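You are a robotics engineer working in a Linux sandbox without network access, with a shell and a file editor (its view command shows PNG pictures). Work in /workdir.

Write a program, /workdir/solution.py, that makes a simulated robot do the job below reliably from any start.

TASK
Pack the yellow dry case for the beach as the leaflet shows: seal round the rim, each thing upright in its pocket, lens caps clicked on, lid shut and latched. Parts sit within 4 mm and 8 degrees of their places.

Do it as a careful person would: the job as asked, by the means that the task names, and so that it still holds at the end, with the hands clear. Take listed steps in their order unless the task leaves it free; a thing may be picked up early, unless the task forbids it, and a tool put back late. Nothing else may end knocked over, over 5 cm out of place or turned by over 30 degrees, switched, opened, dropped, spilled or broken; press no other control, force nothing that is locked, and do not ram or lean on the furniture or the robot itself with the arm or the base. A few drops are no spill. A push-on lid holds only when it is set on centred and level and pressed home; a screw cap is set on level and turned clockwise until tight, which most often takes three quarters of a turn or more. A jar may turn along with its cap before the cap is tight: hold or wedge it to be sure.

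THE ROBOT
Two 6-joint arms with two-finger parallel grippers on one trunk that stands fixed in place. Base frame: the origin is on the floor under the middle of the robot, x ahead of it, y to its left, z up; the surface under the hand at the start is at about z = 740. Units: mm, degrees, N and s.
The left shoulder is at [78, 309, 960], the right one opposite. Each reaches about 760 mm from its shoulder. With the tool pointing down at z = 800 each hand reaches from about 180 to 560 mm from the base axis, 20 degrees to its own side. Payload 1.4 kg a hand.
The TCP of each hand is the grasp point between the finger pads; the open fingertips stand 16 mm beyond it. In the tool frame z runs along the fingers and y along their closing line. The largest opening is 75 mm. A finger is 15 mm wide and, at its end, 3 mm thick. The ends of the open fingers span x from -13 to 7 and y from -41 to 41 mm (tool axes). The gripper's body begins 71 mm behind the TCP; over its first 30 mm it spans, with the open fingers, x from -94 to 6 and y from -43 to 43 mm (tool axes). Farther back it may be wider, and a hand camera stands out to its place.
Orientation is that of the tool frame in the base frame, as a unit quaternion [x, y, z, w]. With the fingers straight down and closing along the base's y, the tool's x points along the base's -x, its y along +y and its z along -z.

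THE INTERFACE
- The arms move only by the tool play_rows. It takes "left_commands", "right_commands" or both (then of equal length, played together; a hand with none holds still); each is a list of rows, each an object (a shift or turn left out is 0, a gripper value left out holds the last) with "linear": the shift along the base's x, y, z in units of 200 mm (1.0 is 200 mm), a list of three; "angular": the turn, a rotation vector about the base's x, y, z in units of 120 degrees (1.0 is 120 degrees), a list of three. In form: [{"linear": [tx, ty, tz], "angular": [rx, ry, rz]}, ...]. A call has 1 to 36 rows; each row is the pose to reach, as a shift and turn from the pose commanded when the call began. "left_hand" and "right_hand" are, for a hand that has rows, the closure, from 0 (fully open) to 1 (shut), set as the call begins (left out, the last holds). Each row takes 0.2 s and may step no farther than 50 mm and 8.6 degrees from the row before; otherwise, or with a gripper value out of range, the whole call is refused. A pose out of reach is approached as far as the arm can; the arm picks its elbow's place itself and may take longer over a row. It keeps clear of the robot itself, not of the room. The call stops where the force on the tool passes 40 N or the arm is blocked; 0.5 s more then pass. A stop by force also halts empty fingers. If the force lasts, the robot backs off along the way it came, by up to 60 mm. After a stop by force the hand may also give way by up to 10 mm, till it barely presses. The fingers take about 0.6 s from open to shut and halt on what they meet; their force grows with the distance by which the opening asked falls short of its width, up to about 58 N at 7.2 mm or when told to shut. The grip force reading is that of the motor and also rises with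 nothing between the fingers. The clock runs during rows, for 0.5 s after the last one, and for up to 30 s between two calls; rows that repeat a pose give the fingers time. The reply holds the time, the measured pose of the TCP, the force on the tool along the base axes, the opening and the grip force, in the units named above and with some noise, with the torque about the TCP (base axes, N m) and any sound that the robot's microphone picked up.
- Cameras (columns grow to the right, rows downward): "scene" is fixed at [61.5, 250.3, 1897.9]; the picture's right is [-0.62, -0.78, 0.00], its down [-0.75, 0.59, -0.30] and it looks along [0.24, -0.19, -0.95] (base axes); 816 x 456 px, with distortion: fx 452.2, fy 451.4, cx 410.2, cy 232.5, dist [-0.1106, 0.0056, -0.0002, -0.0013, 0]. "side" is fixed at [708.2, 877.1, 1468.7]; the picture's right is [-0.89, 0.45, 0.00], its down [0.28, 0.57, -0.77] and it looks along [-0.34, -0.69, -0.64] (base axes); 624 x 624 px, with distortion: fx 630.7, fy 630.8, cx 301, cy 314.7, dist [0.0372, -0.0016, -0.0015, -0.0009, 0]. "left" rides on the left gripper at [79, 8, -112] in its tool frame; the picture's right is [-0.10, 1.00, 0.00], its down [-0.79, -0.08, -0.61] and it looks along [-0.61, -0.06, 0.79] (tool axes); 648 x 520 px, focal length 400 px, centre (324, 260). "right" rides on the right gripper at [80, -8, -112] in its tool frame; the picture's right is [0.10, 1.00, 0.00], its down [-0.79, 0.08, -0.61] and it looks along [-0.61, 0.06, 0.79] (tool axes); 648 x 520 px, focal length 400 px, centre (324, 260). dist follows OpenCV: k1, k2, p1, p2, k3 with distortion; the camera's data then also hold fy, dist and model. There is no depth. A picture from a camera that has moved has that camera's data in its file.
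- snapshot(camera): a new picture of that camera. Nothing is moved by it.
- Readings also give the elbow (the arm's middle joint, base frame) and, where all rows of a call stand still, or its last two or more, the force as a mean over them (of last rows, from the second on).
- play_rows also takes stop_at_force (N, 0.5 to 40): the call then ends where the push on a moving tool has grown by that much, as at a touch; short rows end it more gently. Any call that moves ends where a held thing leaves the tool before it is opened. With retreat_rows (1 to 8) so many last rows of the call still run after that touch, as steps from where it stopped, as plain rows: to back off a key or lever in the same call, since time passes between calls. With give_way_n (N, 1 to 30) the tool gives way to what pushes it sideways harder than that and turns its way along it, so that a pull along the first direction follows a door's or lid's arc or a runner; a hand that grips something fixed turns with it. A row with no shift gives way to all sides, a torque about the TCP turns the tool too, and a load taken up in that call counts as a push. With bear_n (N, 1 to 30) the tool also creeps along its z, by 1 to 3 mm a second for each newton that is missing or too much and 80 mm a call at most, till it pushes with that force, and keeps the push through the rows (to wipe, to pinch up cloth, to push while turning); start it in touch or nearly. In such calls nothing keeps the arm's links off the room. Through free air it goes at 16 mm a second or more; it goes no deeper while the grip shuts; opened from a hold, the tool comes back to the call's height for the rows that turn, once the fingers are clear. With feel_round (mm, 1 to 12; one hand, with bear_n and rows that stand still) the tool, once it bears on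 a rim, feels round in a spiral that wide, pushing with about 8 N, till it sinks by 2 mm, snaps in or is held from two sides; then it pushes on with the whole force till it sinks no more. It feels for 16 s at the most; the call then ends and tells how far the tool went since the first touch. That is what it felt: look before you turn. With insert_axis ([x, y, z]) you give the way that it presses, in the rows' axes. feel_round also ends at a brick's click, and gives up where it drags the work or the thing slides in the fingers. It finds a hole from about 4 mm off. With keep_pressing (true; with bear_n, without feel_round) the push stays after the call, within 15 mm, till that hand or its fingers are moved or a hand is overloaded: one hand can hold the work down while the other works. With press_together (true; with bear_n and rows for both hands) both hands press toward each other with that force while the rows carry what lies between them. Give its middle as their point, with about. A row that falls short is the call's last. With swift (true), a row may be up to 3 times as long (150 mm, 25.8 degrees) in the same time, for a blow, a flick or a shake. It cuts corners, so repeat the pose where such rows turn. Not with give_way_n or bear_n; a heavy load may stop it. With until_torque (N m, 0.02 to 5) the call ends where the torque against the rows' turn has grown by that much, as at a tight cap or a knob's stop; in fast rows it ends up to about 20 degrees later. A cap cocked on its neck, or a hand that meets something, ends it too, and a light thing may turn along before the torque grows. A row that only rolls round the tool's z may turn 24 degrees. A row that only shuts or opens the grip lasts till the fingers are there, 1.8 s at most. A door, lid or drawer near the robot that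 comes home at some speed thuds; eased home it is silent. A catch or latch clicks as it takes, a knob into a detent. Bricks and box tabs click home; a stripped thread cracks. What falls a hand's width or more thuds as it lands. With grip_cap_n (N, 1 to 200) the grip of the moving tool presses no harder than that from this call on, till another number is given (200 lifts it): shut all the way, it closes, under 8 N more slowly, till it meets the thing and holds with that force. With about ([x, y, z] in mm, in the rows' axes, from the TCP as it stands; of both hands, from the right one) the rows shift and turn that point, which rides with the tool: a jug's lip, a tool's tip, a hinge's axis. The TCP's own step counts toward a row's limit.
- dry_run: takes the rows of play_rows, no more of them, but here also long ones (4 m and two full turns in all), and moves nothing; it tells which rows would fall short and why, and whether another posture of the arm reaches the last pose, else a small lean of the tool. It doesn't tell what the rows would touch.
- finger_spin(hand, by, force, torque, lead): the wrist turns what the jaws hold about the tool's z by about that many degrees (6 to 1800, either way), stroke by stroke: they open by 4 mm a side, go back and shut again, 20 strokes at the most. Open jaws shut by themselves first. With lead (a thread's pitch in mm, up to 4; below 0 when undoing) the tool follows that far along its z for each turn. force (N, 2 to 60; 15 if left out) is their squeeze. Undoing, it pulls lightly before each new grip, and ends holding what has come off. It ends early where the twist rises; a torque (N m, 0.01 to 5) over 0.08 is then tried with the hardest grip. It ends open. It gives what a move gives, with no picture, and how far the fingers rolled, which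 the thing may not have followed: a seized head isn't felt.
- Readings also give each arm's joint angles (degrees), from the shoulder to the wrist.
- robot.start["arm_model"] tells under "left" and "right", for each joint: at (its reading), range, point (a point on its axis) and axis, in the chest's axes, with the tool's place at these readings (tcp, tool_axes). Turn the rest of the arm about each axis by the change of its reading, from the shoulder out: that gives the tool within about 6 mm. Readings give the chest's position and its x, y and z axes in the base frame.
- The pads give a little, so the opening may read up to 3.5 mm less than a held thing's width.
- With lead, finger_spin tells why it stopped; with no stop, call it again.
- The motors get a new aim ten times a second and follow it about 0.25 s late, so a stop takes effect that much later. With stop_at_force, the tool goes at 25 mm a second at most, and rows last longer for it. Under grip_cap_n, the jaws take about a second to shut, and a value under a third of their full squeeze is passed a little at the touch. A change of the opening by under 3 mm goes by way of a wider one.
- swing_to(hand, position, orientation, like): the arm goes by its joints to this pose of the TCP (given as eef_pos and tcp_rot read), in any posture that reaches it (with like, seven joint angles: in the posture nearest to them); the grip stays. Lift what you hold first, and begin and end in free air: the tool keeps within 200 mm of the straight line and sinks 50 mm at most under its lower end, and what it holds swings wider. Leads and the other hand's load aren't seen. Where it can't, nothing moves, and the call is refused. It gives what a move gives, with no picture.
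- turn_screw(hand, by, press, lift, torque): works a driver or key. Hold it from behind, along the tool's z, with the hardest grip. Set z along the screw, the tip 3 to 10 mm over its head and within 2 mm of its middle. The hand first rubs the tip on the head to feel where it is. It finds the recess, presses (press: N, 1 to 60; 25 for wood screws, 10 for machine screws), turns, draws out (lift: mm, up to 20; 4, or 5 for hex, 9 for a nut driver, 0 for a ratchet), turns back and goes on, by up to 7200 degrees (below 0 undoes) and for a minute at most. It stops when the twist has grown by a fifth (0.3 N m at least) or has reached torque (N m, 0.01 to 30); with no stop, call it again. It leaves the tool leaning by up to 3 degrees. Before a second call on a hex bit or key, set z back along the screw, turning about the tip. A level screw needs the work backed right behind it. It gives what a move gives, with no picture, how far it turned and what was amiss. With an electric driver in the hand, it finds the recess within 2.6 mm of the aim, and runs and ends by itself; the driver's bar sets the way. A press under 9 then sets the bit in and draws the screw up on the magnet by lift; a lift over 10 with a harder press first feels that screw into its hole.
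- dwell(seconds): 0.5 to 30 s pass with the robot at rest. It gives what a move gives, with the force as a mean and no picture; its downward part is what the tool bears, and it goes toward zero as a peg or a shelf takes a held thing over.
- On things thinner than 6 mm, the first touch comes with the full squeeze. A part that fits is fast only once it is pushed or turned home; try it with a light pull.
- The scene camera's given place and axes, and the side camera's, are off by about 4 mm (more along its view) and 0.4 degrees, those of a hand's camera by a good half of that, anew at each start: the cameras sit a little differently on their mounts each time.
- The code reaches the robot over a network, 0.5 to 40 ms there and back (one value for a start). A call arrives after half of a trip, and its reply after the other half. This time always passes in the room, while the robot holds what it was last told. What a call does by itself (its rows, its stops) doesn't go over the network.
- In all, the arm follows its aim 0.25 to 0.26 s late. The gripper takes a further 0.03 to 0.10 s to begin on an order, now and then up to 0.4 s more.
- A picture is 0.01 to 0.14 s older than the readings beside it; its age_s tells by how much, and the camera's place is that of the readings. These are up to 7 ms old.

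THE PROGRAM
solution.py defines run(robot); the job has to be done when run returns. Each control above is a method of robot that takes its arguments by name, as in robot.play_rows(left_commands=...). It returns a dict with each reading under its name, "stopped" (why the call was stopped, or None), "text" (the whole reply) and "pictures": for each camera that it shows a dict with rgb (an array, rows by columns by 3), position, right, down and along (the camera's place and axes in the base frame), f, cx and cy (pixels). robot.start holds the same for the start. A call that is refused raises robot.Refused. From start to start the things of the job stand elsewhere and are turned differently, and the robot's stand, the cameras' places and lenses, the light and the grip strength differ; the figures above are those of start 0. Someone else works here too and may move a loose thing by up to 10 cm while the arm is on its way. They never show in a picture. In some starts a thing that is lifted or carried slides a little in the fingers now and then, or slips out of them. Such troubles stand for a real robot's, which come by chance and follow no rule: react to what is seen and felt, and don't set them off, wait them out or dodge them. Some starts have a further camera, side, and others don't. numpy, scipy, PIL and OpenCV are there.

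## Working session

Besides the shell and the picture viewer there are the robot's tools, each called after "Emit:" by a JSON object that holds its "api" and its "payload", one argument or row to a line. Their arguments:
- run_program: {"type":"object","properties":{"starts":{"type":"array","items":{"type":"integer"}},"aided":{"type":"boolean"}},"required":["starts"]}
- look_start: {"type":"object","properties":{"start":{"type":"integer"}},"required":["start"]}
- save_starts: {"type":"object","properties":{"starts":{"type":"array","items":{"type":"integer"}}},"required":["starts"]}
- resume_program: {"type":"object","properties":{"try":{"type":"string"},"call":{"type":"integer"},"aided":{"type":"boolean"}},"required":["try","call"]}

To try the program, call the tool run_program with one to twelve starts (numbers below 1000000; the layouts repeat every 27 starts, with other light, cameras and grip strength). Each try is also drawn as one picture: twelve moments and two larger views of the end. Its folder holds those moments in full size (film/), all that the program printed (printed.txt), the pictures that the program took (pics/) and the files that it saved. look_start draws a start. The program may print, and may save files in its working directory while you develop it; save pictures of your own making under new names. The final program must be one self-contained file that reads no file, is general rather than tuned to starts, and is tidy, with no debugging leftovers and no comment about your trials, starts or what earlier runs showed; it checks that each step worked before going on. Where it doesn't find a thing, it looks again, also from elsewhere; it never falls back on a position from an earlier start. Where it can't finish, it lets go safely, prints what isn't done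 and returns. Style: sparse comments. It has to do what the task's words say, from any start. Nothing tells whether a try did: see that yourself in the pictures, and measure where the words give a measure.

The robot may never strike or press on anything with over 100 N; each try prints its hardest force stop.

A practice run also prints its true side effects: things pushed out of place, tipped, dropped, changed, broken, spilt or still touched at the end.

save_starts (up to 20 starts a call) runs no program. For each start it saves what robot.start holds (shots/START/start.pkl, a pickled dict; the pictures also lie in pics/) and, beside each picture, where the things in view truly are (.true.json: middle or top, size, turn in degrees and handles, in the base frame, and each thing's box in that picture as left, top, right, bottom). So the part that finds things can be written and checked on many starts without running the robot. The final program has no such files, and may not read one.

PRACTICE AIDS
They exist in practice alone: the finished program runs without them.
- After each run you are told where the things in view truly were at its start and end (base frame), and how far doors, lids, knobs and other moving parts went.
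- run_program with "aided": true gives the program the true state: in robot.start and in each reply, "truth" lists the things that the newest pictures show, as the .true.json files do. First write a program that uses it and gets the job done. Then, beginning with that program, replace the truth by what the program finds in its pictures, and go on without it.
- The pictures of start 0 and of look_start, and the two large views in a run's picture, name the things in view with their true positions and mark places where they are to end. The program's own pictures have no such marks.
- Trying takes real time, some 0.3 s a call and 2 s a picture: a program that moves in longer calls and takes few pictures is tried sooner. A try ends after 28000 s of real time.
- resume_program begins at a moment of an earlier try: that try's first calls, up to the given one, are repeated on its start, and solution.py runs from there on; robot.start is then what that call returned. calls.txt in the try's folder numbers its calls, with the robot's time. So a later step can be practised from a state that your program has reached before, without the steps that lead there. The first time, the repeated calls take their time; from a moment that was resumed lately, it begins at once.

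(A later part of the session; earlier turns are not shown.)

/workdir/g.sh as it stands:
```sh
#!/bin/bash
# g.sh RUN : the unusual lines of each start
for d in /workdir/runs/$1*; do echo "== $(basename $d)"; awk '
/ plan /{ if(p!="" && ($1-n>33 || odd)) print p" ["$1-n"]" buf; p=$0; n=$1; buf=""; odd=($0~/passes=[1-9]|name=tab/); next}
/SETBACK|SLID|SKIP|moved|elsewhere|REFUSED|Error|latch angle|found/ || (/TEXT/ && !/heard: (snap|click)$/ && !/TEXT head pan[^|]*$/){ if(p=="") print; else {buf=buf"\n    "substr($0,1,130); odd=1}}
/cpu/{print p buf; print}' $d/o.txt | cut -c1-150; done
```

Emit:
{"api": "run_program", "payload": {
  "starts": [176,163,189,191,194,196,198,200,203,205,207,211],
  "aided": true
}}

```text
start 176: the program ran to its end; ended at 1121 s after 557 calls; force stops 0; side effects: none; picture: runs/037_start176/film.png
truly, at the start (base frame, mm): dry case middle [390.0, 49.0, 766.0], turned -91.0 degrees; wide lens middle [363.0, 601.0, 767.0], turned 63.0 degrees; macro lens middle [197.0, 82.0, 771.0], turned 81.0 degrees; spare phone middle [434.0, -258.0, 779.0], turned -85.0 degrees; camera card middle [381.0, -223.0, 762.0], turned -85.0 degrees; camera card middle [388.0, -302.0, 762.0], turned -85.0 degrees; orange power bank middle [278.0, -167.0, 769.0], turned -11.0 degrees; spare battery middle [273.0, -357.0, 766.0], turned 20.0 degrees; spare battery middle [214.0, -94.0, 766.0], turned 39.0 degrees; spare battery middle [389.0, -410.0, 766.0], turned -138.0 degrees; pocket card reader middle [210.0, -428.0, 763.0], turned 12.0 degrees; silica gel canister middle [507.0, -307.0, 763.0], turned -92.0 degrees; case seal middle [543.0, 431.0, 746.0], turned 174.0 degrees; large lens cap middle [384.0, 267.0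, 746.0], turned 119.0 degrees; small lens cap middle [242.0, 352.0, 746.0], turned -35.0 degrees; right dry case latch middle [264.0, -18.0, 769.0], turned to 65.0 degrees (shut 0.0, open 65.0)
truly, at the end (base frame, mm): dry case middle [405.0, 53.0, 766.0], turned -91.0 degrees; wide lens middle [447.0, 137.0, 779.0], turned 17.0 degrees; macro lens middle [367.0, 138.0, 783.0], turned -11.0 degrees; spare phone middle [460.0, 13.0, 785.0], turned -91.0 degrees; camera card middle [348.0, -44.0, 779.0], turned -91.0 degrees; camera card middle [378.0, -45.0, 779.0], turned -91.0 degrees; orange power bank middle [417.0, 37.0, 781.0], turned 89.0 degrees; spare battery middle [361.0, 23.0, 778.0], turned 89.0 degrees; spare battery middle [362.0, 80.0, 778.0], turned 89.0 degrees; spare battery middle [362.0, 51.0, 778.0], turned -91.0 degrees; pocket card reader middle [359.0, -7.0, 775.0], turned 89.0 degrees; silica gel canister middle [414.0, -45.0, 775.0], turned -62.0 degrees; case seal middle [405.0, 53.0, 782.0], turned 89.0 degrees; large lens cap middle [447.0, 137.0, 806.0], turned 118.0 degrees; small lens cap middle [367.0, 138.0, 814.0], turned 159.0 degrees; left dry case latch middle [302.0, 123.0, 787.0], turned to 0.1 degrees (shut 0.0, open 65.0)
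truly, parts that move: right dry case latch turns from 0 (shut) to 65 (open) degrees: 65 at the start, 0.1 to 65 on the way, 0.1 at the end; left dry case latch turns from 0 (shut) to 65 (open) degrees: 65 at the start, 0.1 to 65 on the way, 0.1 at the end; dry case lid turns from 0 (shut) to 122 (open) degrees: 122 at the start, -0 to 122 on the way, -0 at the end
The case is packed, shut and latched.

start 163: the program ran to its end; ended at 1209 s after 577 calls; force stops 0; side effects: none; picture: runs/037_start163/film.png
truly, at the start (base frame, mm): dry case middle [518.0, 50.0, 766.0], turned -90.0 degrees; wide lens middle [369.0, 388.0, 767.0], turned -86.0 degrees; macro lens middle [386.0, 308.0, 771.0], turned -125.0 degrees; spare phone middle [604.0, -253.0, 779.0], turned -87.0 degrees; camera card middle [552.0, -216.0, 762.0], turned -87.0 degrees; camera card middle [556.0, -295.0, 762.0], turned -87.0 degrees; orange power bank middle [533.0, -126.0, 769.0], turned -180.0 degrees; spare battery middle [395.0, -397.0, 766.0], turned 116.0 degrees; spare battery middle [340.0, -106.0, 766.0], turned 61.0 degrees; spare battery middle [736.0, -115.0, 766.0], turned -14.0 degrees; pocket card reader middle [342.0, -255.0, 763.0], turned -151.0 degrees; silica gel canister middle [479.0, -222.0, 763.0], turned 0.0 degrees; case seal middle [657.0, 388.0, 746.0], turned -159.0 degrees; large lens cap middle [422.0, 619.0, 746.0], turned -66.0 degrees; small lens cap middle [369.0, 222.0, 746.0], turned 103.0 degrees; left dry case latch middle [392.0, 118.0, 769.0], turned to 65.0 degrees (shut 0.0, open 65.0)
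truly, at the end (base frame, mm): dry case middle [519.0, 51.0, 766.0], turned -91.0 degrees; wide lens middle [559.0, 135.0, 779.0], turned -102.0 degrees; macro lens middle [480.0, 136.0, 783.0], turned 144.0 degrees; spare phone middle [574.0, 12.0, 785.0], turned -90.0 degrees; camera card middle [494.0, -46.0, 779.0], turned -91.0 degrees; camera card middle [463.0, -47.0, 779.0], turned -91.0 degrees; orange power bank middle [531.0, 34.0, 781.0], turned -91.0 degrees; spare battery middle [476.0, 49.0, 778.0], turned 89.0 degrees; spare battery middle [476.0, 78.0, 778.0], turned 89.0 degrees; spare battery middle [475.0, 20.0, 778.0], turned -90.0 degrees; pocket card reader middle [474.0, -9.0, 775.0], turned -91.0 degrees; silica gel canister middle [531.0, -46.0, 775.0], turned 28.0 degrees; case seal middle [520.0, 52.0, 782.0], turned 89.0 degrees; large lens cap middle [559.0, 135.0, 806.0], turned -82.0 degrees; small lens cap middle [480.0, 136.0, 814.0], turned -93.0 degrees; left dry case latch middle [416.0, 120.0, 787.0], turned to 0.0 degrees (shut 0.0, open 65.0)
truly, parts that move: left dry case latch turns from 0 (shut) to 65 (open) degrees: 65 at the start, 0 to 65 on the way, 0 at the end; right dry case latch turns from 0 (shut) to 65 (open) degrees: 65 at the start, 0 to 65 on the way, 0 at the end; dry case lid turns from 0 (shut) to 122 (open) degrees: 122 at the start, -0 to 122 on the way, -0 at the end
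The case is packed, shut and latched.

start 189: the program ran to its end; ended at 979 s after 488 calls; force stops 0; side effects: none; picture: runs/037_start189/film.png
truly, at the start (base frame, mm): dry case middle [398.0, 46.0, 766.0], turned -91.0 degrees; wide lens middle [245.0, 548.0, 767.0], turned 92.0 degrees; macro lens middle [226.0, 334.0, 771.0], turned 72.0 degrees; spare phone middle [454.0, -234.0, 779.0], turned -86.0 degrees; camera card middle [402.0, -197.0, 762.0], turned -86.0 degrees; camera card middle [408.0, -277.0, 762.0], turned -86.0 degrees; orange power bank middle [305.0, -352.0, 769.0], turned -176.0 degrees; spare battery middle [236.0, -144.0, 766.0], turned -131.0 degrees; spare battery middle [314.0, -295.0, 766.0], turned -33.0 degrees; spare battery middle [235.0, -210.0, 766.0], turned -91.0 degrees; pocket card reader middle [337.0, -180.0, 763.0], turned -18.0 degrees; silica gel canister middle [253.0, -292.0, 763.0], turned 80.0 degrees; case seal middle [451.0, 449.0, 746.0], turned -96.0 degrees; large lens cap middle [207.0, 452.0, 746.0], turned -17.0 degrees; small lens cap middle [212.0, 246.0, 746.0], turned 169.0 degrees; left dry case latch middle [274.0, 117.0, 769.0], turned to 65.0 degrees (shut 0.0, open 65.0)
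truly, at the end (base frame, mm): dry case middle [402.0, 49.0, 766.0], turned -94.0 degrees; wide lens middle [447.0, 131.0, 779.0], turned 14.0 degrees; macro lens middle [367.0, 135.0, 783.0], turned -66.0 degrees; spare phone middle [455.0, 7.0, 785.0], turned -93.0 degrees; camera card middle [341.0, -46.0, 779.0], turned -94.0 degrees; camera card middle [372.0, -47.0, 779.0], turned -94.0 degrees; orange power bank middle [412.0, 33.0, 781.0], turned -93.0 degrees; spare battery middle [359.0, 48.0, 778.0], turned -94.0 degrees; spare battery middle [358.0, 20.0, 778.0], turned -94.0 degrees; spare battery middle [361.0, 78.0, 778.0], turned -93.0 degrees; pocket card reader middle [355.0, -10.0, 775.0], turned -93.0 degrees; silica gel canister middle [408.0, -50.0, 775.0], turned 1.0 degrees; case seal middle [403.0, 48.0, 782.0], turned -94.0 degrees; large lens cap middle [447.0, 131.0, 806.0], turned -110.0 degrees; small lens cap middle [367.0, 135.0, 814.0], turned 165.0 degrees; left dry case latch middle [302.0, 123.0, 787.0], turned to 0.0 degrees (shut 0.0, open 65.0)
truly, parts that move: left dry case latch turns from 0 (shut) to 65 (open) degrees: 65 at the start, 0 to 65 on the way, 0 at the end; right dry case latch turns from 0 (shut) to 65 (open) degrees: 65 at the start, 0 to 65 on the way, 0.1 at the end; dry case lid turns from 0 (shut) to 122 (open) degrees: 122 at the start, -0 to 122 on the way, -0 at the end
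The case is packed, shut and latched.

start 191: the program ran to its end; ended at 1034 s after 495 calls; force stops 0; side effects: none; picture: runs/037_start191/film.png
truly, at the start (base frame, mm): dry case middle [467.0, 100.0, 766.0], turned -90.0 degrees; wide lens middle [402.0, 665.0, 767.0], turned -75.0 degrees; macro lens middle [609.0, 536.0, 771.0], turned 83.0 degrees; spare phone middle [573.0, -228.0, 779.0], turned -94.0 degrees; camera card middle [526.0, -185.0, 762.0], turned -94.0 degrees; camera card middle [520.0, -265.0, 762.0], turned -94.0 degrees; orange power bank middle [390.0, -133.0, 769.0], turned -49.0 degrees; spare battery middle [358.0, -385.0, 766.0], turned 20.0 degrees; spare battery middle [644.0, -166.0, 766.0], turned 104.0 degrees; spare battery middle [345.0, -212.0, 766.0], turned -91.0 degrees; pocket card reader middle [529.0, -108.0, 763.0], turned -130.0 degrees; silica gel canister middle [308.0, -136.0, 763.0], turned 105.0 degrees; case seal middle [687.0, 349.0, 746.0], turned -1.0 degrees; large lens cap middle [442.0, 419.0, 746.0], turned -90.0 degrees; small lens cap middle [360.0, 558.0, 746.0], turned 71.0 degrees; left dry case latch middle [342.0, 168.0, 769.0], turned to 65.0 degrees (shut 0.0, open 65.0)
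truly, at the end (base frame, mm): dry case middle [467.0, 101.0, 766.0], turned -90.0 degrees; wide lens middle [508.0, 185.0, 779.0], turned -120.0 degrees; macro lens middle [427.0, 186.0, 783.0], turned -37.0 degrees; spare phone middle [523.0, 62.0, 785.0], turned -91.0 degrees; camera card middle [412.0, 2.0, 779.0], turned -90.0 degrees; camera card middle [443.0, 3.0, 779.0], turned -90.0 degrees; orange power bank middle [479.0, 84.0, 781.0], turned -91.0 degrees; spare battery middle [425.0, 129.0, 778.0], turned 90.0 degrees; spare battery middle [423.0, 69.0, 778.0], turned 90.0 degrees; spare battery middle [424.0, 100.0, 778.0], turned -90.0 degrees; pocket card reader middle [424.0, 39.0, 775.0], turned -90.0 degrees; silica gel canister middle [479.0, 3.0, 775.0], turned 30.0 degrees; case seal middle [467.0, 101.0, 782.0], turned -90.0 degrees; large lens cap middle [508.0, 185.0, 806.0], turned -91.0 degrees; small lens cap middle [427.0, 186.0, 814.0], turned -34.0 degrees; left dry case latch middle [363.0, 169.0, 787.0], turned to 0.0 degrees (shut 0.0, open 65.0)
truly, parts that move: left dry case latch turns from 0 (shut) to 65 (open) degrees: 65 at the start, 0 to 65 on the way, 0 at the end; right dry case latch turns from 0 (shut) to 65 (open) degrees: 65 at the start, 0 to 65 on the way, 0 at the end; dry case lid turns from 0 (shut) to 122 (open) degrees: 122 at the start, -0 to 122 on the way, -0 at the end
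The case is packed, shut and latched.

start 194: the program ran to its end; ended at 1044 s after 496 calls; force stops 0; side effects: none; picture: runs/037_start194/film.png
truly, at the start (base frame, mm): dry case middle [468.0, 100.0, 766.0], turned -90.0 degrees; wide lens middle [309.0, 238.0, 767.0], turned 27.0 degrees; macro lens middle [340.0, 532.0, 771.0], turned 90.0 degrees; spare phone middle [601.0, -167.0, 779.0], turned -111.0 degrees; camera card middle [568.0, -112.0, 762.0], turned -111.0 degrees; camera card middle [540.0, -187.0, 762.0], turned -111.0 degrees; orange power bank middle [475.0, -132.0, 769.0], turned -83.0 degrees; spare battery middle [336.0, -274.0, 766.0], turned -139.0 degrees; spare battery middle [285.0, 158.0, 766.0], turned 92.0 degrees; spare battery middle [526.0, -341.0, 766.0], turned -147.0 degrees; pocket card reader middle [298.0, -180.0, 763.0], turned 179.0 degrees; silica gel canister middle [438.0, -273.0, 763.0], turned -104.0 degrees; case seal middle [571.0, 443.0, 746.0], turned 33.0 degrees; large lens cap middle [307.0, 633.0, 746.0], turned 161.0 degrees; small lens cap middle [302.0, -2.0, 746.0], turned -17.0 degrees; left dry case latch middle [342.0, 168.0, 769.0], turned to 65.0 degrees (shut 0.0, open 65.0)
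truly, at the end (base frame, mm): dry case middle [467.0, 101.0, 766.0], turned -90.0 degrees; wide lens middle [506.0, 184.0, 779.0], turned -63.0 degrees; macro lens middle [427.0, 185.0, 783.0], turned -1.0 degrees; spare phone middle [522.0, 61.0, 785.0], turned -90.0 degrees; camera card middle [412.0, 4.0, 779.0], turned -90.0 degrees; camera card middle [442.0, 3.0, 779.0], turned -90.0 degrees; orange power bank middle [479.0, 84.0, 781.0], turned -90.0 degrees; spare battery middle [424.0, 99.0, 778.0], turned -90.0 degrees; spare battery middle [424.0, 127.0, 778.0], turned 90.0 degrees; spare battery middle [424.0, 70.0, 778.0], turned -90.0 degrees; pocket card reader middle [424.0, 40.0, 775.0], turned 90.0 degrees; silica gel canister middle [478.0, 3.0, 775.0], turned 135.0 degrees; case seal middle [467.0, 100.0, 782.0], turned 90.0 degrees; large lens cap middle [506.0, 184.0, 806.0], turned -94.0 degrees; small lens cap middle [427.0, 185.0, 814.0], turned 27.0 degrees; left dry case latch middle [363.0, 169.0, 787.0], turned to 0.0 degrees (shut 0.0, open 65.0)
truly, parts that move: left dry case latch turns from 0 (shut) to 65 (open) degrees: 65 at the start, 0 to 65 on the way, 0 at the end; dry case lid turns from 0 (shut) to 122 (open) degrees: 122 at the start, -0 to 122 on the way, -0 at the end; right dry case latch turns from 0 (shut) to 65 (open) degrees: 65 at the start, -0 to 65 on the way, 0 at the end
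The case is packed, shut and latched.

start 196: the program ran to its end; ended at 1028 s after 509 calls; force stops 0; side effects: none; picture: runs/037_start196/film.png
truly, at the start (base frame, mm): dry case middle [520.0, 104.0, 766.0], turned -104.0 degrees; wide lens middle [321.0, 610.0, 767.0], turned 27.0 degrees; macro lens middle [332.0, 335.0, 771.0], turned 11.0 degrees; spare phone middle [546.0, -272.0, 779.0], turned -105.0 degrees; camera card middle [508.0, -220.0, 762.0], turned -105.0 degrees; camera card middle [487.0, -297.0, 762.0], turned -105.0 degrees; orange power bank middle [363.0, -104.0, 769.0], turned -21.0 degrees; spare battery middle [376.0, -303.0, 766.0], turned 54.0 degrees; spare battery middle [327.0, -406.0, 766.0], turned 107.0 degrees; spare battery middle [641.0, -134.0, 766.0], turned 0.0 degrees; pocket card reader middle [492.0, -95.0, 763.0], turned 59.0 degrees; silica gel canister middle [373.0, -185.0, 763.0], turned -21.0 degrees; case seal middle [639.0, 503.0, 746.0], turned -30.0 degrees; large lens cap middle [407.0, 519.0, 746.0], turned -91.0 degrees; small lens cap middle [298.0, 190.0, 746.0], turned 167.0 degrees; left dry case latch middle [415.0, 200.0, 769.0], turned to 65.0 degrees (shut 0.0, open 65.0)
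truly, at the end (base frame, mm): dry case middle [521.0, 103.0, 766.0], turned -104.0 degrees; wide lens middle [580.0, 175.0, 779.0], turned 13.0 degrees; macro lens middle [502.0, 194.0, 783.0], turned -93.0 degrees; spare phone middle [565.0, 52.0, 785.0], turned -104.0 degrees; camera card middle [473.0, 15.0, 779.0], turned -104.0 degrees; camera card middle [443.0, 21.0, 779.0], turned -104.0 degrees; orange power bank middle [529.0, 86.0, 781.0], turned 76.0 degrees; spare battery middle [479.0, 113.0, 778.0], turned 76.0 degrees; spare battery middle [484.0, 140.0, 778.0], turned -105.0 degrees; spare battery middle [472.0, 84.0, 778.0], turned 76.0 degrees; pocket card reader middle [464.0, 54.0, 775.0], turned 75.0 degrees; silica gel canister middle [509.0, 6.0, 775.0], turned 10.0 degrees; case seal middle [522.0, 103.0, 782.0], turned -104.0 degrees; large lens cap middle [580.0, 175.0, 806.0], turned -119.0 degrees; small lens cap middle [502.0, 194.0, 814.0], turned -163.0 degrees; left dry case latch middle [436.0, 195.0, 787.0], turned to 0.0 degrees (shut 0.0, open 65.0)
truly, parts that move: left dry case latch turns from 0 (shut) to 65 (open) degrees: 65 at the start, 0 to 65 on the way, 0 at the end; right dry case latch turns from 0 (shut) to 65 (open) degrees: 65 at the start, 0 to 65 on the way, 0 at the end; dry case lid turns from 0 (shut) to 122 (open) degrees: 122 at the start, -0 to 122 on the way, -0 at the end
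The case is packed, shut and latched.

start 198: the program ran to its end; ended at 1741 s after 718 calls; force stops 0; side effects: none; picture: runs/037_start198/film.png
truly, at the start (base frame, mm): dry case middle [542.0, 171.0, 766.0], turned -82.0 degrees; wide lens middle [403.0, 689.0, 767.0], turned -151.0 degrees; macro lens middle [436.0, 391.0, 771.0], turned 102.0 degrees; spare phone middle [627.0, -77.0, 779.0], turned -63.0 degrees; camera card middle [564.0, -64.0, 762.0], turned -63.0 degrees; camera card middle [600.0, -135.0, 762.0], turned -63.0 degrees; orange power bank middle [438.0, -319.0, 769.0], turned 124.0 degrees; spare battery middle [375.0, 24.0, 766.0], turned 110.0 degrees; spare battery middle [383.0, -210.0, 766.0], turned 22.0 degrees; spare battery middle [516.0, -227.0, 766.0], turned 168.0 degrees; pocket card reader middle [375.0, -145.0, 763.0], turned 124.0 degrees; silica gel canister middle [424.0, -35.0, 763.0], turned -55.0 degrees; case seal middle [694.0, 556.0, 746.0], turned -73.0 degrees; large lens cap middle [478.0, 489.0, 746.0], turned -127.0 degrees; small lens cap middle [391.0, 529.0, 746.0], turned 160.0 degrees; left dry case latch middle [409.0, 220.0, 769.0], turned to 65.0 degrees (shut 0.0, open 65.0)
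truly, at the end (base frame, mm): dry case middle [542.0, 172.0, 766.0], turned -82.0 degrees; wide lens middle [570.0, 260.0, 779.0], turned 161.0 degrees; macro lens middle [490.0, 249.0, 783.0], turned 20.0 degrees; spare phone middle [602.0, 142.0, 785.0], turned -82.0 degrees; camera card middle [531.0, 72.0, 779.0], turned -82.0 degrees; camera card middle [502.0, 67.0, 779.0], turned -82.0 degrees; orange power bank middle [556.0, 158.0, 781.0], turned -82.0 degrees; spare battery middle [496.0, 191.0, 778.0], turned 98.0 degrees; spare battery middle [500.0, 163.0, 778.0], turned 98.0 degrees; spare battery middle [504.0, 135.0, 778.0], turned 98.0 degrees; pocket card reader middle [508.0, 104.0, 775.0], turned 98.0 degrees; silica gel canister middle [568.0, 75.0, 775.0], turned -77.0 degrees; case seal middle [542.0, 171.0, 782.0], turned -82.0 degrees; large lens cap middle [570.0, 260.0, 806.0], turned 61.0 degrees; small lens cap middle [490.0, 249.0, 814.0], turned -72.0 degrees; left dry case latch middle [429.0, 224.0, 787.0], turned to 0.0 degrees (shut 0.0, open 65.0)
truly, parts that move: left dry case latch turns from 0 (shut) to 65 (open) degrees: 65 at the start, 0 to 65 on the way, 0 at the end; right dry case latch turns from 0 (shut) to 65 (open) degrees: 65 at the start, 0 to 65 on the way, 0 at the end; dry case lid turns from 0 (shut) to 122 (open) degrees: 122 at the start, -0 to 122 on the way, -0 at the end
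The case is packed, shut and latched.

start 200: the program ran to its end; ended at 1230 s after 596 calls; force stops 0; side effects: none; picture: runs/037_start200/film.png
truly, at the start (base frame, mm): dry case middle [405.0, 26.0, 766.0], turned -9.0 degrees; wide lens middle [273.0, 536.0, 767.0], turned 113.0 degrees; macro lens middle [269.0, 320.0, 771.0], turned 26.0 degrees; spare phone middle [517.0, -264.0, 779.0], turned -92.0 degrees; camera card middle [469.0, -222.0, 762.0], turned -92.0 degrees; camera card middle [465.0, -302.0, 762.0], turned -92.0 degrees; orange power bank middle [324.0, -407.0, 769.0], turned -39.0 degrees; spare battery middle [354.0, -177.0, 766.0], turned 102.0 degrees; spare battery middle [299.0, -262.0, 766.0], turned 65.0 degrees; spare battery middle [259.0, -313.0, 766.0], turned -51.0 degrees; pocket card reader middle [361.0, -249.0, 763.0], turned 171.0 degrees; silica gel canister middle [577.0, -346.0, 763.0], turned -134.0 degrees; case seal middle [513.0, 393.0, 746.0], turned 32.0 degrees; large lens cap middle [281.0, 396.0, 746.0], turned -97.0 degrees; small lens cap middle [250.0, 240.0, 746.0], turned 83.0 degrees; left dry case latch middle [319.0, -87.0, 769.0], turned to 65.0 degrees (shut 0.0, open 65.0)
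truly, at the end (base frame, mm): dry case middle [405.0, 26.0, 766.0], turned -9.0 degrees; wide lens middle [329.0, 78.0, 779.0], turned 118.0 degrees; macro lens middle [316.0, -1.0, 783.0], turned -43.0 degrees; spare phone middle [451.0, 75.0, 785.0], turned -9.0 degrees; camera card middle [493.0, -44.0, 779.0], turned -9.0 degrees; camera card middle [499.0, -13.0, 779.0], turned -9.0 degrees; orange power bank middle [423.0, 36.0, 781.0], turned -9.0 degrees; spare battery middle [371.0, -12.0, 778.0], turned 171.0 degrees; spare battery middle [399.0, -16.0, 778.0], turned -9.0 degrees; spare battery middle [430.0, -22.0, 778.0], turned -9.0 degrees; pocket card reader middle [459.0, -26.0, 775.0], turned 171.0 degrees; silica gel canister middle [503.0, 23.0, 775.0], turned -98.0 degrees; case seal middle [405.0, 27.0, 782.0], turned -9.0 degrees; large lens cap middle [329.0, 78.0, 806.0], turned -121.0 degrees; small lens cap middle [316.0, -1.0, 814.0], turned 31.0 degrees; left dry case latch middle [321.0, -66.0, 787.0], turned to 0.0 degrees (shut 0.0, open 65.0)
truly, parts that move: left dry case latch turns from 0 (shut) to 65 (open) degrees: 65 at the start, 0 to 65 on the way, 0 at the end; dry case lid turns from 0 (shut) to 122 (open) degrees: 122 at the start, -0 to 122 on the way, -0 at the end; right dry case latch turns from 0 (shut) to 65 (open) degrees: 65 at the start, -0 to 65 on the way, 0 at the end
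The case is packed, shut and latched.

start 203: the program ran to its end; ended at 993 s after 507 calls; force stops 0; side effects: none; picture: runs/037_start203/film.png
truly, at the start (base frame, mm): dry case middle [390.0, 49.0, 766.0], turned -91.0 degrees; wide lens middle [363.0, 601.0, 767.0], turned 63.0 degrees; macro lens middle [197.0, 82.0, 771.0], turned 81.0 degrees; spare phone middle [434.0, -258.0, 779.0], turned -85.0 degrees; camera card middle [381.0, -223.0, 762.0], turned -85.0 degrees; camera card middle [388.0, -302.0, 762.0], turned -85.0 degrees; orange power bank middle [278.0, -167.0, 769.0], turned -11.0 degrees; spare battery middle [273.0, -357.0, 766.0], turned 20.0 degrees; spare battery middle [214.0, -94.0, 766.0], turned 39.0 degrees; spare battery middle [389.0, -410.0, 766.0], turned -138.0 degrees; pocket card reader middle [210.0, -428.0, 763.0], turned 12.0 degrees; silica gel canister middle [507.0, -307.0, 763.0], turned -92.0 degrees; case seal middle [543.0, 431.0, 746.0], turned 174.0 degrees; large lens cap middle [384.0, 267.0, 746.0], turned 119.0 degrees; small lens cap middle [242.0, 352.0, 746.0], turned -35.0 degrees; left dry case latch middle [265.0, 118.0, 769.0], turned to 65.0 degrees (shut 0.0, open 65.0)
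truly, at the end (base frame, mm): dry case middle [403.0, 53.0, 766.0], turned -92.0 degrees; wide lens middle [445.0, 135.0, 779.0], turned -14.0 degrees; macro lens middle [366.0, 139.0, 783.0], turned -10.0 degrees; spare phone middle [458.0, 13.0, 785.0], turned -92.0 degrees; camera card middle [344.0, -44.0, 779.0], turned -92.0 degrees; camera card middle [376.0, -45.0, 779.0], turned -92.0 degrees; orange power bank middle [414.0, 37.0, 781.0], turned 88.0 degrees; spare battery middle [359.0, 24.0, 778.0], turned 88.0 degrees; spare battery middle [361.0, 81.0, 778.0], turned 88.0 degrees; spare battery middle [360.0, 52.0, 778.0], turned -92.0 degrees; pocket card reader middle [358.0, -7.0, 775.0], turned 88.0 degrees; silica gel canister middle [412.0, -45.0, 775.0], turned -63.0 degrees; case seal middle [404.0, 53.0, 782.0], turned 88.0 degrees; large lens cap middle [445.0, 135.0, 806.0], turned 12.0 degrees; small lens cap middle [366.0, 139.0, 814.0], turned 9.0 degrees; left dry case latch middle [301.0, 124.0, 787.0], turned to 0.0 degrees (shut 0.0, open 65.0)
truly, parts that move: left dry case latch turns from 0 (shut) to 65 (open) degrees: 65 at the start, 0 to 65 on the way, 0 at the end; right dry case latch turns from 0 (shut) to 65 (open) degrees: 65 at the start, 0.1 to 65 on the way, 0.1 at the end; dry case lid turns from 0 (shut) to 122 (open) degrees: 122 at the start, -0 to 122 on the way, -0 at the end
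The case is packed, shut and latched.

start 205: the program ran to its end; ended at 1054 s after 530 calls; force stops 0; side effects: none; picture: runs/037_start205/film.png
truly, at the start (base frame, mm): dry case middle [522.0, 114.0, 766.0], turned -88.0 degrees; wide lens middle [336.0, 538.0, 767.0], turned -62.0 degrees; macro lens middle [413.0, 421.0, 771.0], turned 69.0 degrees; spare phone middle [664.0, -213.0, 779.0], turned -99.0 degrees; camera card middle [620.0, -166.0, 762.0], turned -99.0 degrees; camera card middle [608.0, -245.0, 762.0], turned -99.0 degrees; orange power bank middle [445.0, -259.0, 769.0], turned 168.0 degrees; spare battery middle [366.0, -332.0, 766.0], turned -33.0 degrees; spare battery middle [367.0, -168.0, 766.0], turned 123.0 degrees; spare battery middle [543.0, -124.0, 766.0], turned 161.0 degrees; pocket card reader middle [636.0, -362.0, 763.0], turned -125.0 degrees; silica gel canister middle [350.0, -6.0, 763.0], turned 115.0 degrees; case seal middle [601.0, 437.0, 746.0], turned -91.0 degrees; large lens cap middle [427.0, 638.0, 746.0], turned 9.0 degrees; small lens cap middle [357.0, 294.0, 746.0], turned 23.0 degrees; left dry case latch middle [395.0, 178.0, 769.0], turned to 65.0 degrees (shut 0.0, open 65.0)
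truly, at the end (base frame, mm): dry case middle [522.0, 114.0, 766.0], turned -88.0 degrees; wide lens middle [559.0, 200.0, 779.0], turned 180.0 degrees; macro lens middle [479.0, 196.0, 783.0], turned -20.0 degrees; spare phone middle [580.0, 79.0, 785.0], turned -88.0 degrees; camera card middle [470.0, 15.0, 779.0], turned -89.0 degrees; camera card middle [503.0, 15.0, 779.0], turned -88.0 degrees; orange power bank middle [535.0, 99.0, 781.0], turned -88.0 degrees; spare battery middle [480.0, 82.0, 778.0], turned 92.0 degrees; spare battery middle [478.0, 139.0, 778.0], turned 92.0 degrees; spare battery middle [478.0, 111.0, 778.0], turned -88.0 degrees; pocket card reader middle [481.0, 51.0, 775.0], turned -87.0 degrees; silica gel canister middle [537.0, 17.0, 775.0], turned 72.0 degrees; case seal middle [523.0, 114.0, 782.0], turned -88.0 degrees; large lens cap middle [559.0, 200.0, 806.0], turned -19.0 degrees; small lens cap middle [479.0, 196.0, 814.0], turned 40.0 degrees; left dry case latch middle [416.0, 179.0, 787.0], turned to 0.0 degrees (shut 0.0, open 65.0)
truly, parts that move: left dry case latch turns from 0 (shut) to 65 (open) degrees: 65 at the start, 0 to 65 on the way, 0 at the end; right dry case latch turns from 0 (shut) to 65 (open) degrees: 65 at the start, 0 to 65 on the way, 0 at the end; dry case lid turns from 0 (shut) to 122 (open) degrees: 122 at the start, -0 to 122 on the way, -0 at the end
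The case is packed, shut and latched.

start 207: the program ran to its end; ended at 1061 s after 486 calls; force stops 0; side effects: none; picture: runs/037_start207/film.png
truly, at the start (base frame, mm): dry case middle [466.0, 29.0, 766.0], turned -2.0 degrees; wide lens middle [283.0, 358.0, 767.0], turned -41.0 degrees; macro lens middle [289.0, 199.0, 771.0], turned -40.0 degrees; spare phone middle [548.0, -245.0, 779.0], turned -71.0 degrees; camera card middle [487.0, -224.0, 762.0], turned -71.0 degrees; camera card middle [513.0, -299.0, 762.0], turned -71.0 degrees; orange power bank middle [408.0, -271.0, 769.0], turned -67.0 degrees; spare battery middle [309.0, -405.0, 766.0], turned -88.0 degrees; spare battery middle [244.0, -258.0, 766.0], turned -111.0 degrees; spare battery middle [276.0, -75.0, 766.0], turned -148.0 degrees; pocket card reader middle [256.0, -482.0, 763.0], turned -4.0 degrees; silica gel canister middle [383.0, -426.0, 763.0], turned 125.0 degrees; case seal middle [512.0, 324.0, 746.0], turned 92.0 degrees; large lens cap middle [289.0, 560.0, 746.0], turned -110.0 degrees; small lens cap middle [225.0, 115.0, 746.0], turned -80.0 degrees; dry case lid middle [473.0, 208.0, 859.0], turned to 122.0 degrees (shut 0.0, open 122.0)
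truly, at the end (base frame, mm): dry case middle [466.0, 29.0, 766.0], turned -2.0 degrees; wide lens middle [383.0, 72.0, 779.0], turned -28.0 degrees; macro lens middle [382.0, -8.0, 783.0], turned -72.0 degrees; spare phone middle [505.0, 84.0, 785.0], turned -2.0 degrees; camera card middle [564.0, 3.0, 779.0], turned -2.0 degrees; camera card middle [562.0, -29.0, 779.0], turned -2.0 degrees; orange power bank middle [483.0, 41.0, 781.0], turned -2.0 degrees; spare battery middle [437.0, -12.0, 778.0], turned -2.0 degrees; spare battery middle [467.0, -14.0, 778.0], turned 178.0 degrees; spare battery middle [496.0, -16.0, 778.0], turned -2.0 degrees; pocket card reader middle [526.0, -17.0, 775.0], turned -1.0 degrees; silica gel canister middle [564.0, 38.0, 775.0], turned 154.0 degrees; case seal middle [465.0, 30.0, 782.0], turned 178.0 degrees; large lens cap middle [383.0, 72.0, 806.0], turned -37.0 degrees; small lens cap middle [382.0, -8.0, 814.0], turned 99.0 degrees; left dry case latch middle [394.0, -72.0, 787.0], turned to 0.0 degrees (shut 0.0, open 65.0)
truly, parts that move: dry case lid turns from 0 (shut) to 122 (open) degrees: 122 at the start, -0 to 122 on the way, -0 at the end; left dry case latch turns from 0 (shut) to 65 (open) degrees: 65 at the start, -0 to 65 on the way, 0 at the end; right dry case latch turns from 0 (shut) to 65 (open) degrees: 65 at the start, -0 to 65 on the way, 0 at the end
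The case is packed, shut and latched.

start 211: the program ran to its end; ended at 1089 s after 522 calls; force stops 0; side effects: none; picture: runs/037_start211/film.png
truly, at the start (base frame, mm): dry case middle [433.0, 168.0, 766.0], turned -96.0 degrees; wide lens middle [340.0, 443.0, 767.0], turned 91.0 degrees; macro lens middle [236.0, 440.0, 771.0], turned -153.0 degrees; spare phone middle [498.0, -173.0, 779.0], turned -120.0 degrees; camera card middle [475.0, -113.0, 762.0], turned -120.0 degrees; camera card middle [434.0, -182.0, 762.0], turned -120.0 degrees; orange power bank middle [281.0, -240.0, 769.0], turned 154.0 degrees; spare battery middle [283.0, -83.0, 766.0], turned -167.0 degrees; spare battery middle [259.0, -152.0, 766.0], turned -81.0 degrees; spare battery middle [599.0, -191.0, 766.0], turned -11.0 degrees; pocket card reader middle [264.0, -26.0, 763.0], turned -160.0 degrees; silica gel canister middle [367.0, -19.0, 763.0], turned -79.0 degrees; case seal middle [536.0, 557.0, 746.0], turned 91.0 degrees; large lens cap middle [313.0, 576.0, 746.0], turned -112.0 degrees; small lens cap middle [246.0, 96.0, 746.0], turned 55.0 degrees; left dry case latch middle [315.0, 248.0, 769.0], turned to 65.0 degrees (shut 0.0, open 65.0)
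truly, at the end (base frame, mm): dry case middle [433.0, 168.0, 766.0], turned -96.0 degrees; wide lens middle [480.0, 248.0, 779.0], turned -5.0 degrees; macro lens middle [402.0, 257.0, 783.0], turned 111.0 degrees; spare phone middle [484.0, 124.0, 785.0], turned -96.0 degrees; camera card middle [368.0, 76.0, 779.0], turned -96.0 degrees; camera card middle [400.0, 73.0, 779.0], turned -96.0 degrees; orange power bank middle [444.0, 152.0, 781.0], turned -96.0 degrees; spare battery middle [393.0, 200.0, 778.0], turned -95.0 degrees; spare battery middle [389.0, 170.0, 778.0], turned -96.0 degrees; spare battery middle [387.0, 141.0, 778.0], turned 84.0 degrees; pocket card reader middle [383.0, 110.0, 775.0], turned -96.0 degrees; silica gel canister middle [434.0, 71.0, 775.0], turned -174.0 degrees; case seal middle [433.0, 167.0, 782.0], turned 84.0 degrees; large lens cap middle [480.0, 248.0, 806.0], turned 32.0 degrees; small lens cap middle [402.0, 257.0, 814.0], turned 35.0 degrees; left dry case latch middle [336.0, 246.0, 787.0], turned to 0.0 degrees (shut 0.0, open 65.0)
truly, parts that move: left dry case latch turns from 0 (shut) to 65 (open) degrees: 65 at the start, 0 to 65 on the way, 0 at the end; dry case lid turns from 0 (shut) to 122 (open) degrees: 122 at the start, -0 to 122 on the way, -0 at the end; right dry case latch turns from 0 (shut) to 65 (open) degrees: 65 at the start, -0 to 65 on the way, 0 at the end
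The case is packed, shut and latched.
```

```bash
cd /workdir && ls runs/037_start198 | head -20 && ./g.sh 037 | grep -v "name=lid\|heard: thud\|name=latch\|name=seal.*\[3[0-9]\]" | head -90
```

```text
calls.txt
film
film.png
log.pkl
o.txt
pics
printed.txt
solution.py
== 037_start163
224 plan name=phone hand=right cost=15.1 passes=0 tilt=35 [37]
    252 TEXT the right tool went since the first touch: [3.7, -1.6, -24.6] | stopped in row 3 (right hand): it sank and bears again, o
315 plan name=battery hand=right cost=19.2 passes=0 tilt=60 [44]
    344 SETBACK why=the battery sits askew in the fingers
577 cpu 74
== 037_start176
    530 case moved r=[-2.8 6.2 1.9 -0.1 0.1 -2.4]
557 cpu 76
== 037_start189
210 plan name=phone hand=right cost=0.3 passes=0 tilt=15 [25]
    223 SLID name=phone counts=(70, 70) q=0.88/70
    469 case moved r=[-2.2 4.3 2.2 -0.2 0. -2. ]
488 cpu 65
== 037_start191
292 plan name=battery hand=right cost=2.3 passes=0 tilt=35 [27]
    304 SLID name=battery counts=(97, 94) q=0.88/97
495 cpu 64
== 037_start194
124 plan name=large cap hand=left cost=0.8 passes=0 tilt=5 [34]
496 cpu 65
== 037_start196
127 plan name=large cap hand=left cost=1.3 passes=0 tilt=20 [37]
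    155 TEXT the left tool went since the first touch: [0.7, 0.3, -5.5] | stopped in row 3 (left hand): it sank and bears again, or is
509 cpu 63
== 037_start198
76 plan name=wide lens hand=left cost=0.6 passes=0 tilt=20 [26]
    87 SLID name=wide lens counts=(343, 340) q=0.68/343
179 plan name=power bank hand=left cost=12.6 passes=2 tilt=65 [54]
233 plan name=phone hand=left cost=21.8 passes=2 tilt=55 [48]
332 plan name=battery hand=right cost=3.7 passes=0 tilt=50 [25]
    341 SLID name=battery counts=(89, 91) q=0.91/89
409 plan name=card hand=left cost=7.4 passes=0 tilt=40 [49]
    439 TEXT the left tool went since the first touch: [0.9, -0.4, 0.2]
458 plan name=card hand=left cost=17.6 passes=2 tilt=60 [14]
    460 SETBACK why=the card is not where it was
472 plan name=card hand=right cost=16.8 passes=2 tilt=15 [15]
    475 SETBACK why=the card is not where it was
487 plan name=card hand=right cost=18.0 passes=2 tilt=25 [15]
    490 SETBACK why=the card is not where it was
502 plan name=card hand=right cost=18.7 passes=2 tilt=20 [15]
    505 SETBACK why=the card is not where it was
517 plan name=card hand=right cost=20.0 passes=2 tilt=30 [15]
    520 SETBACK why=the card is not where it was
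532 plan name=card hand=right cost=20.8 passes=2 tilt=5 [15]
    535 SETBACK why=the card is not where it was
547 plan name=card hand=right cost=22.1 passes=2 tilt=35 [99]
    602 TEXT the right tool went since the first touch: [-2.4, -1.4, 0.7]
    621 TEXT the right tool went since the first touch: [-0.4, -2.2, 0.5]
718 cpu 219
== 037_start200
286 plan name=phone hand=right cost=9.2 passes=2 tilt=0 [53]
596 cpu 88
== 037_start203
    481 case moved r=[-3.1 6.3 1.7 -0.2 0.2 -2.5]
507 cpu 66
== 037_start205
82 plan name=tab hand=left end=-150 tilt=0 lies=[0.7 0.1 7.5 0.1 2.9 -0.2] [17]
223 plan name=phone hand=right cost=20.0 passes=1 tilt=35 [41]
    235 SLID name=phone counts=(77, 71) q=0.95/77
530 cpu 72
== 037_start207
486 cpu 73
== 037_start211
173 plan name=power bank hand=right cost=9.3 passes=2 tilt=0 [55]
305 plan name=battery hand=right cost=1.3 passes=0 tilt=25 [37]
    334 TEXT the right tool went since the first touch: [-0.3, -0.8, 0.4]
419 plan name=card hand=right cost=0.3 passes=0 tilt=10 [37]
    447 TEXT the right tool went since the first touch: [0.4, -1.0, -13.0] | stopped in row 3 (right hand): it sank and bears again, o
522 cpu 71
```

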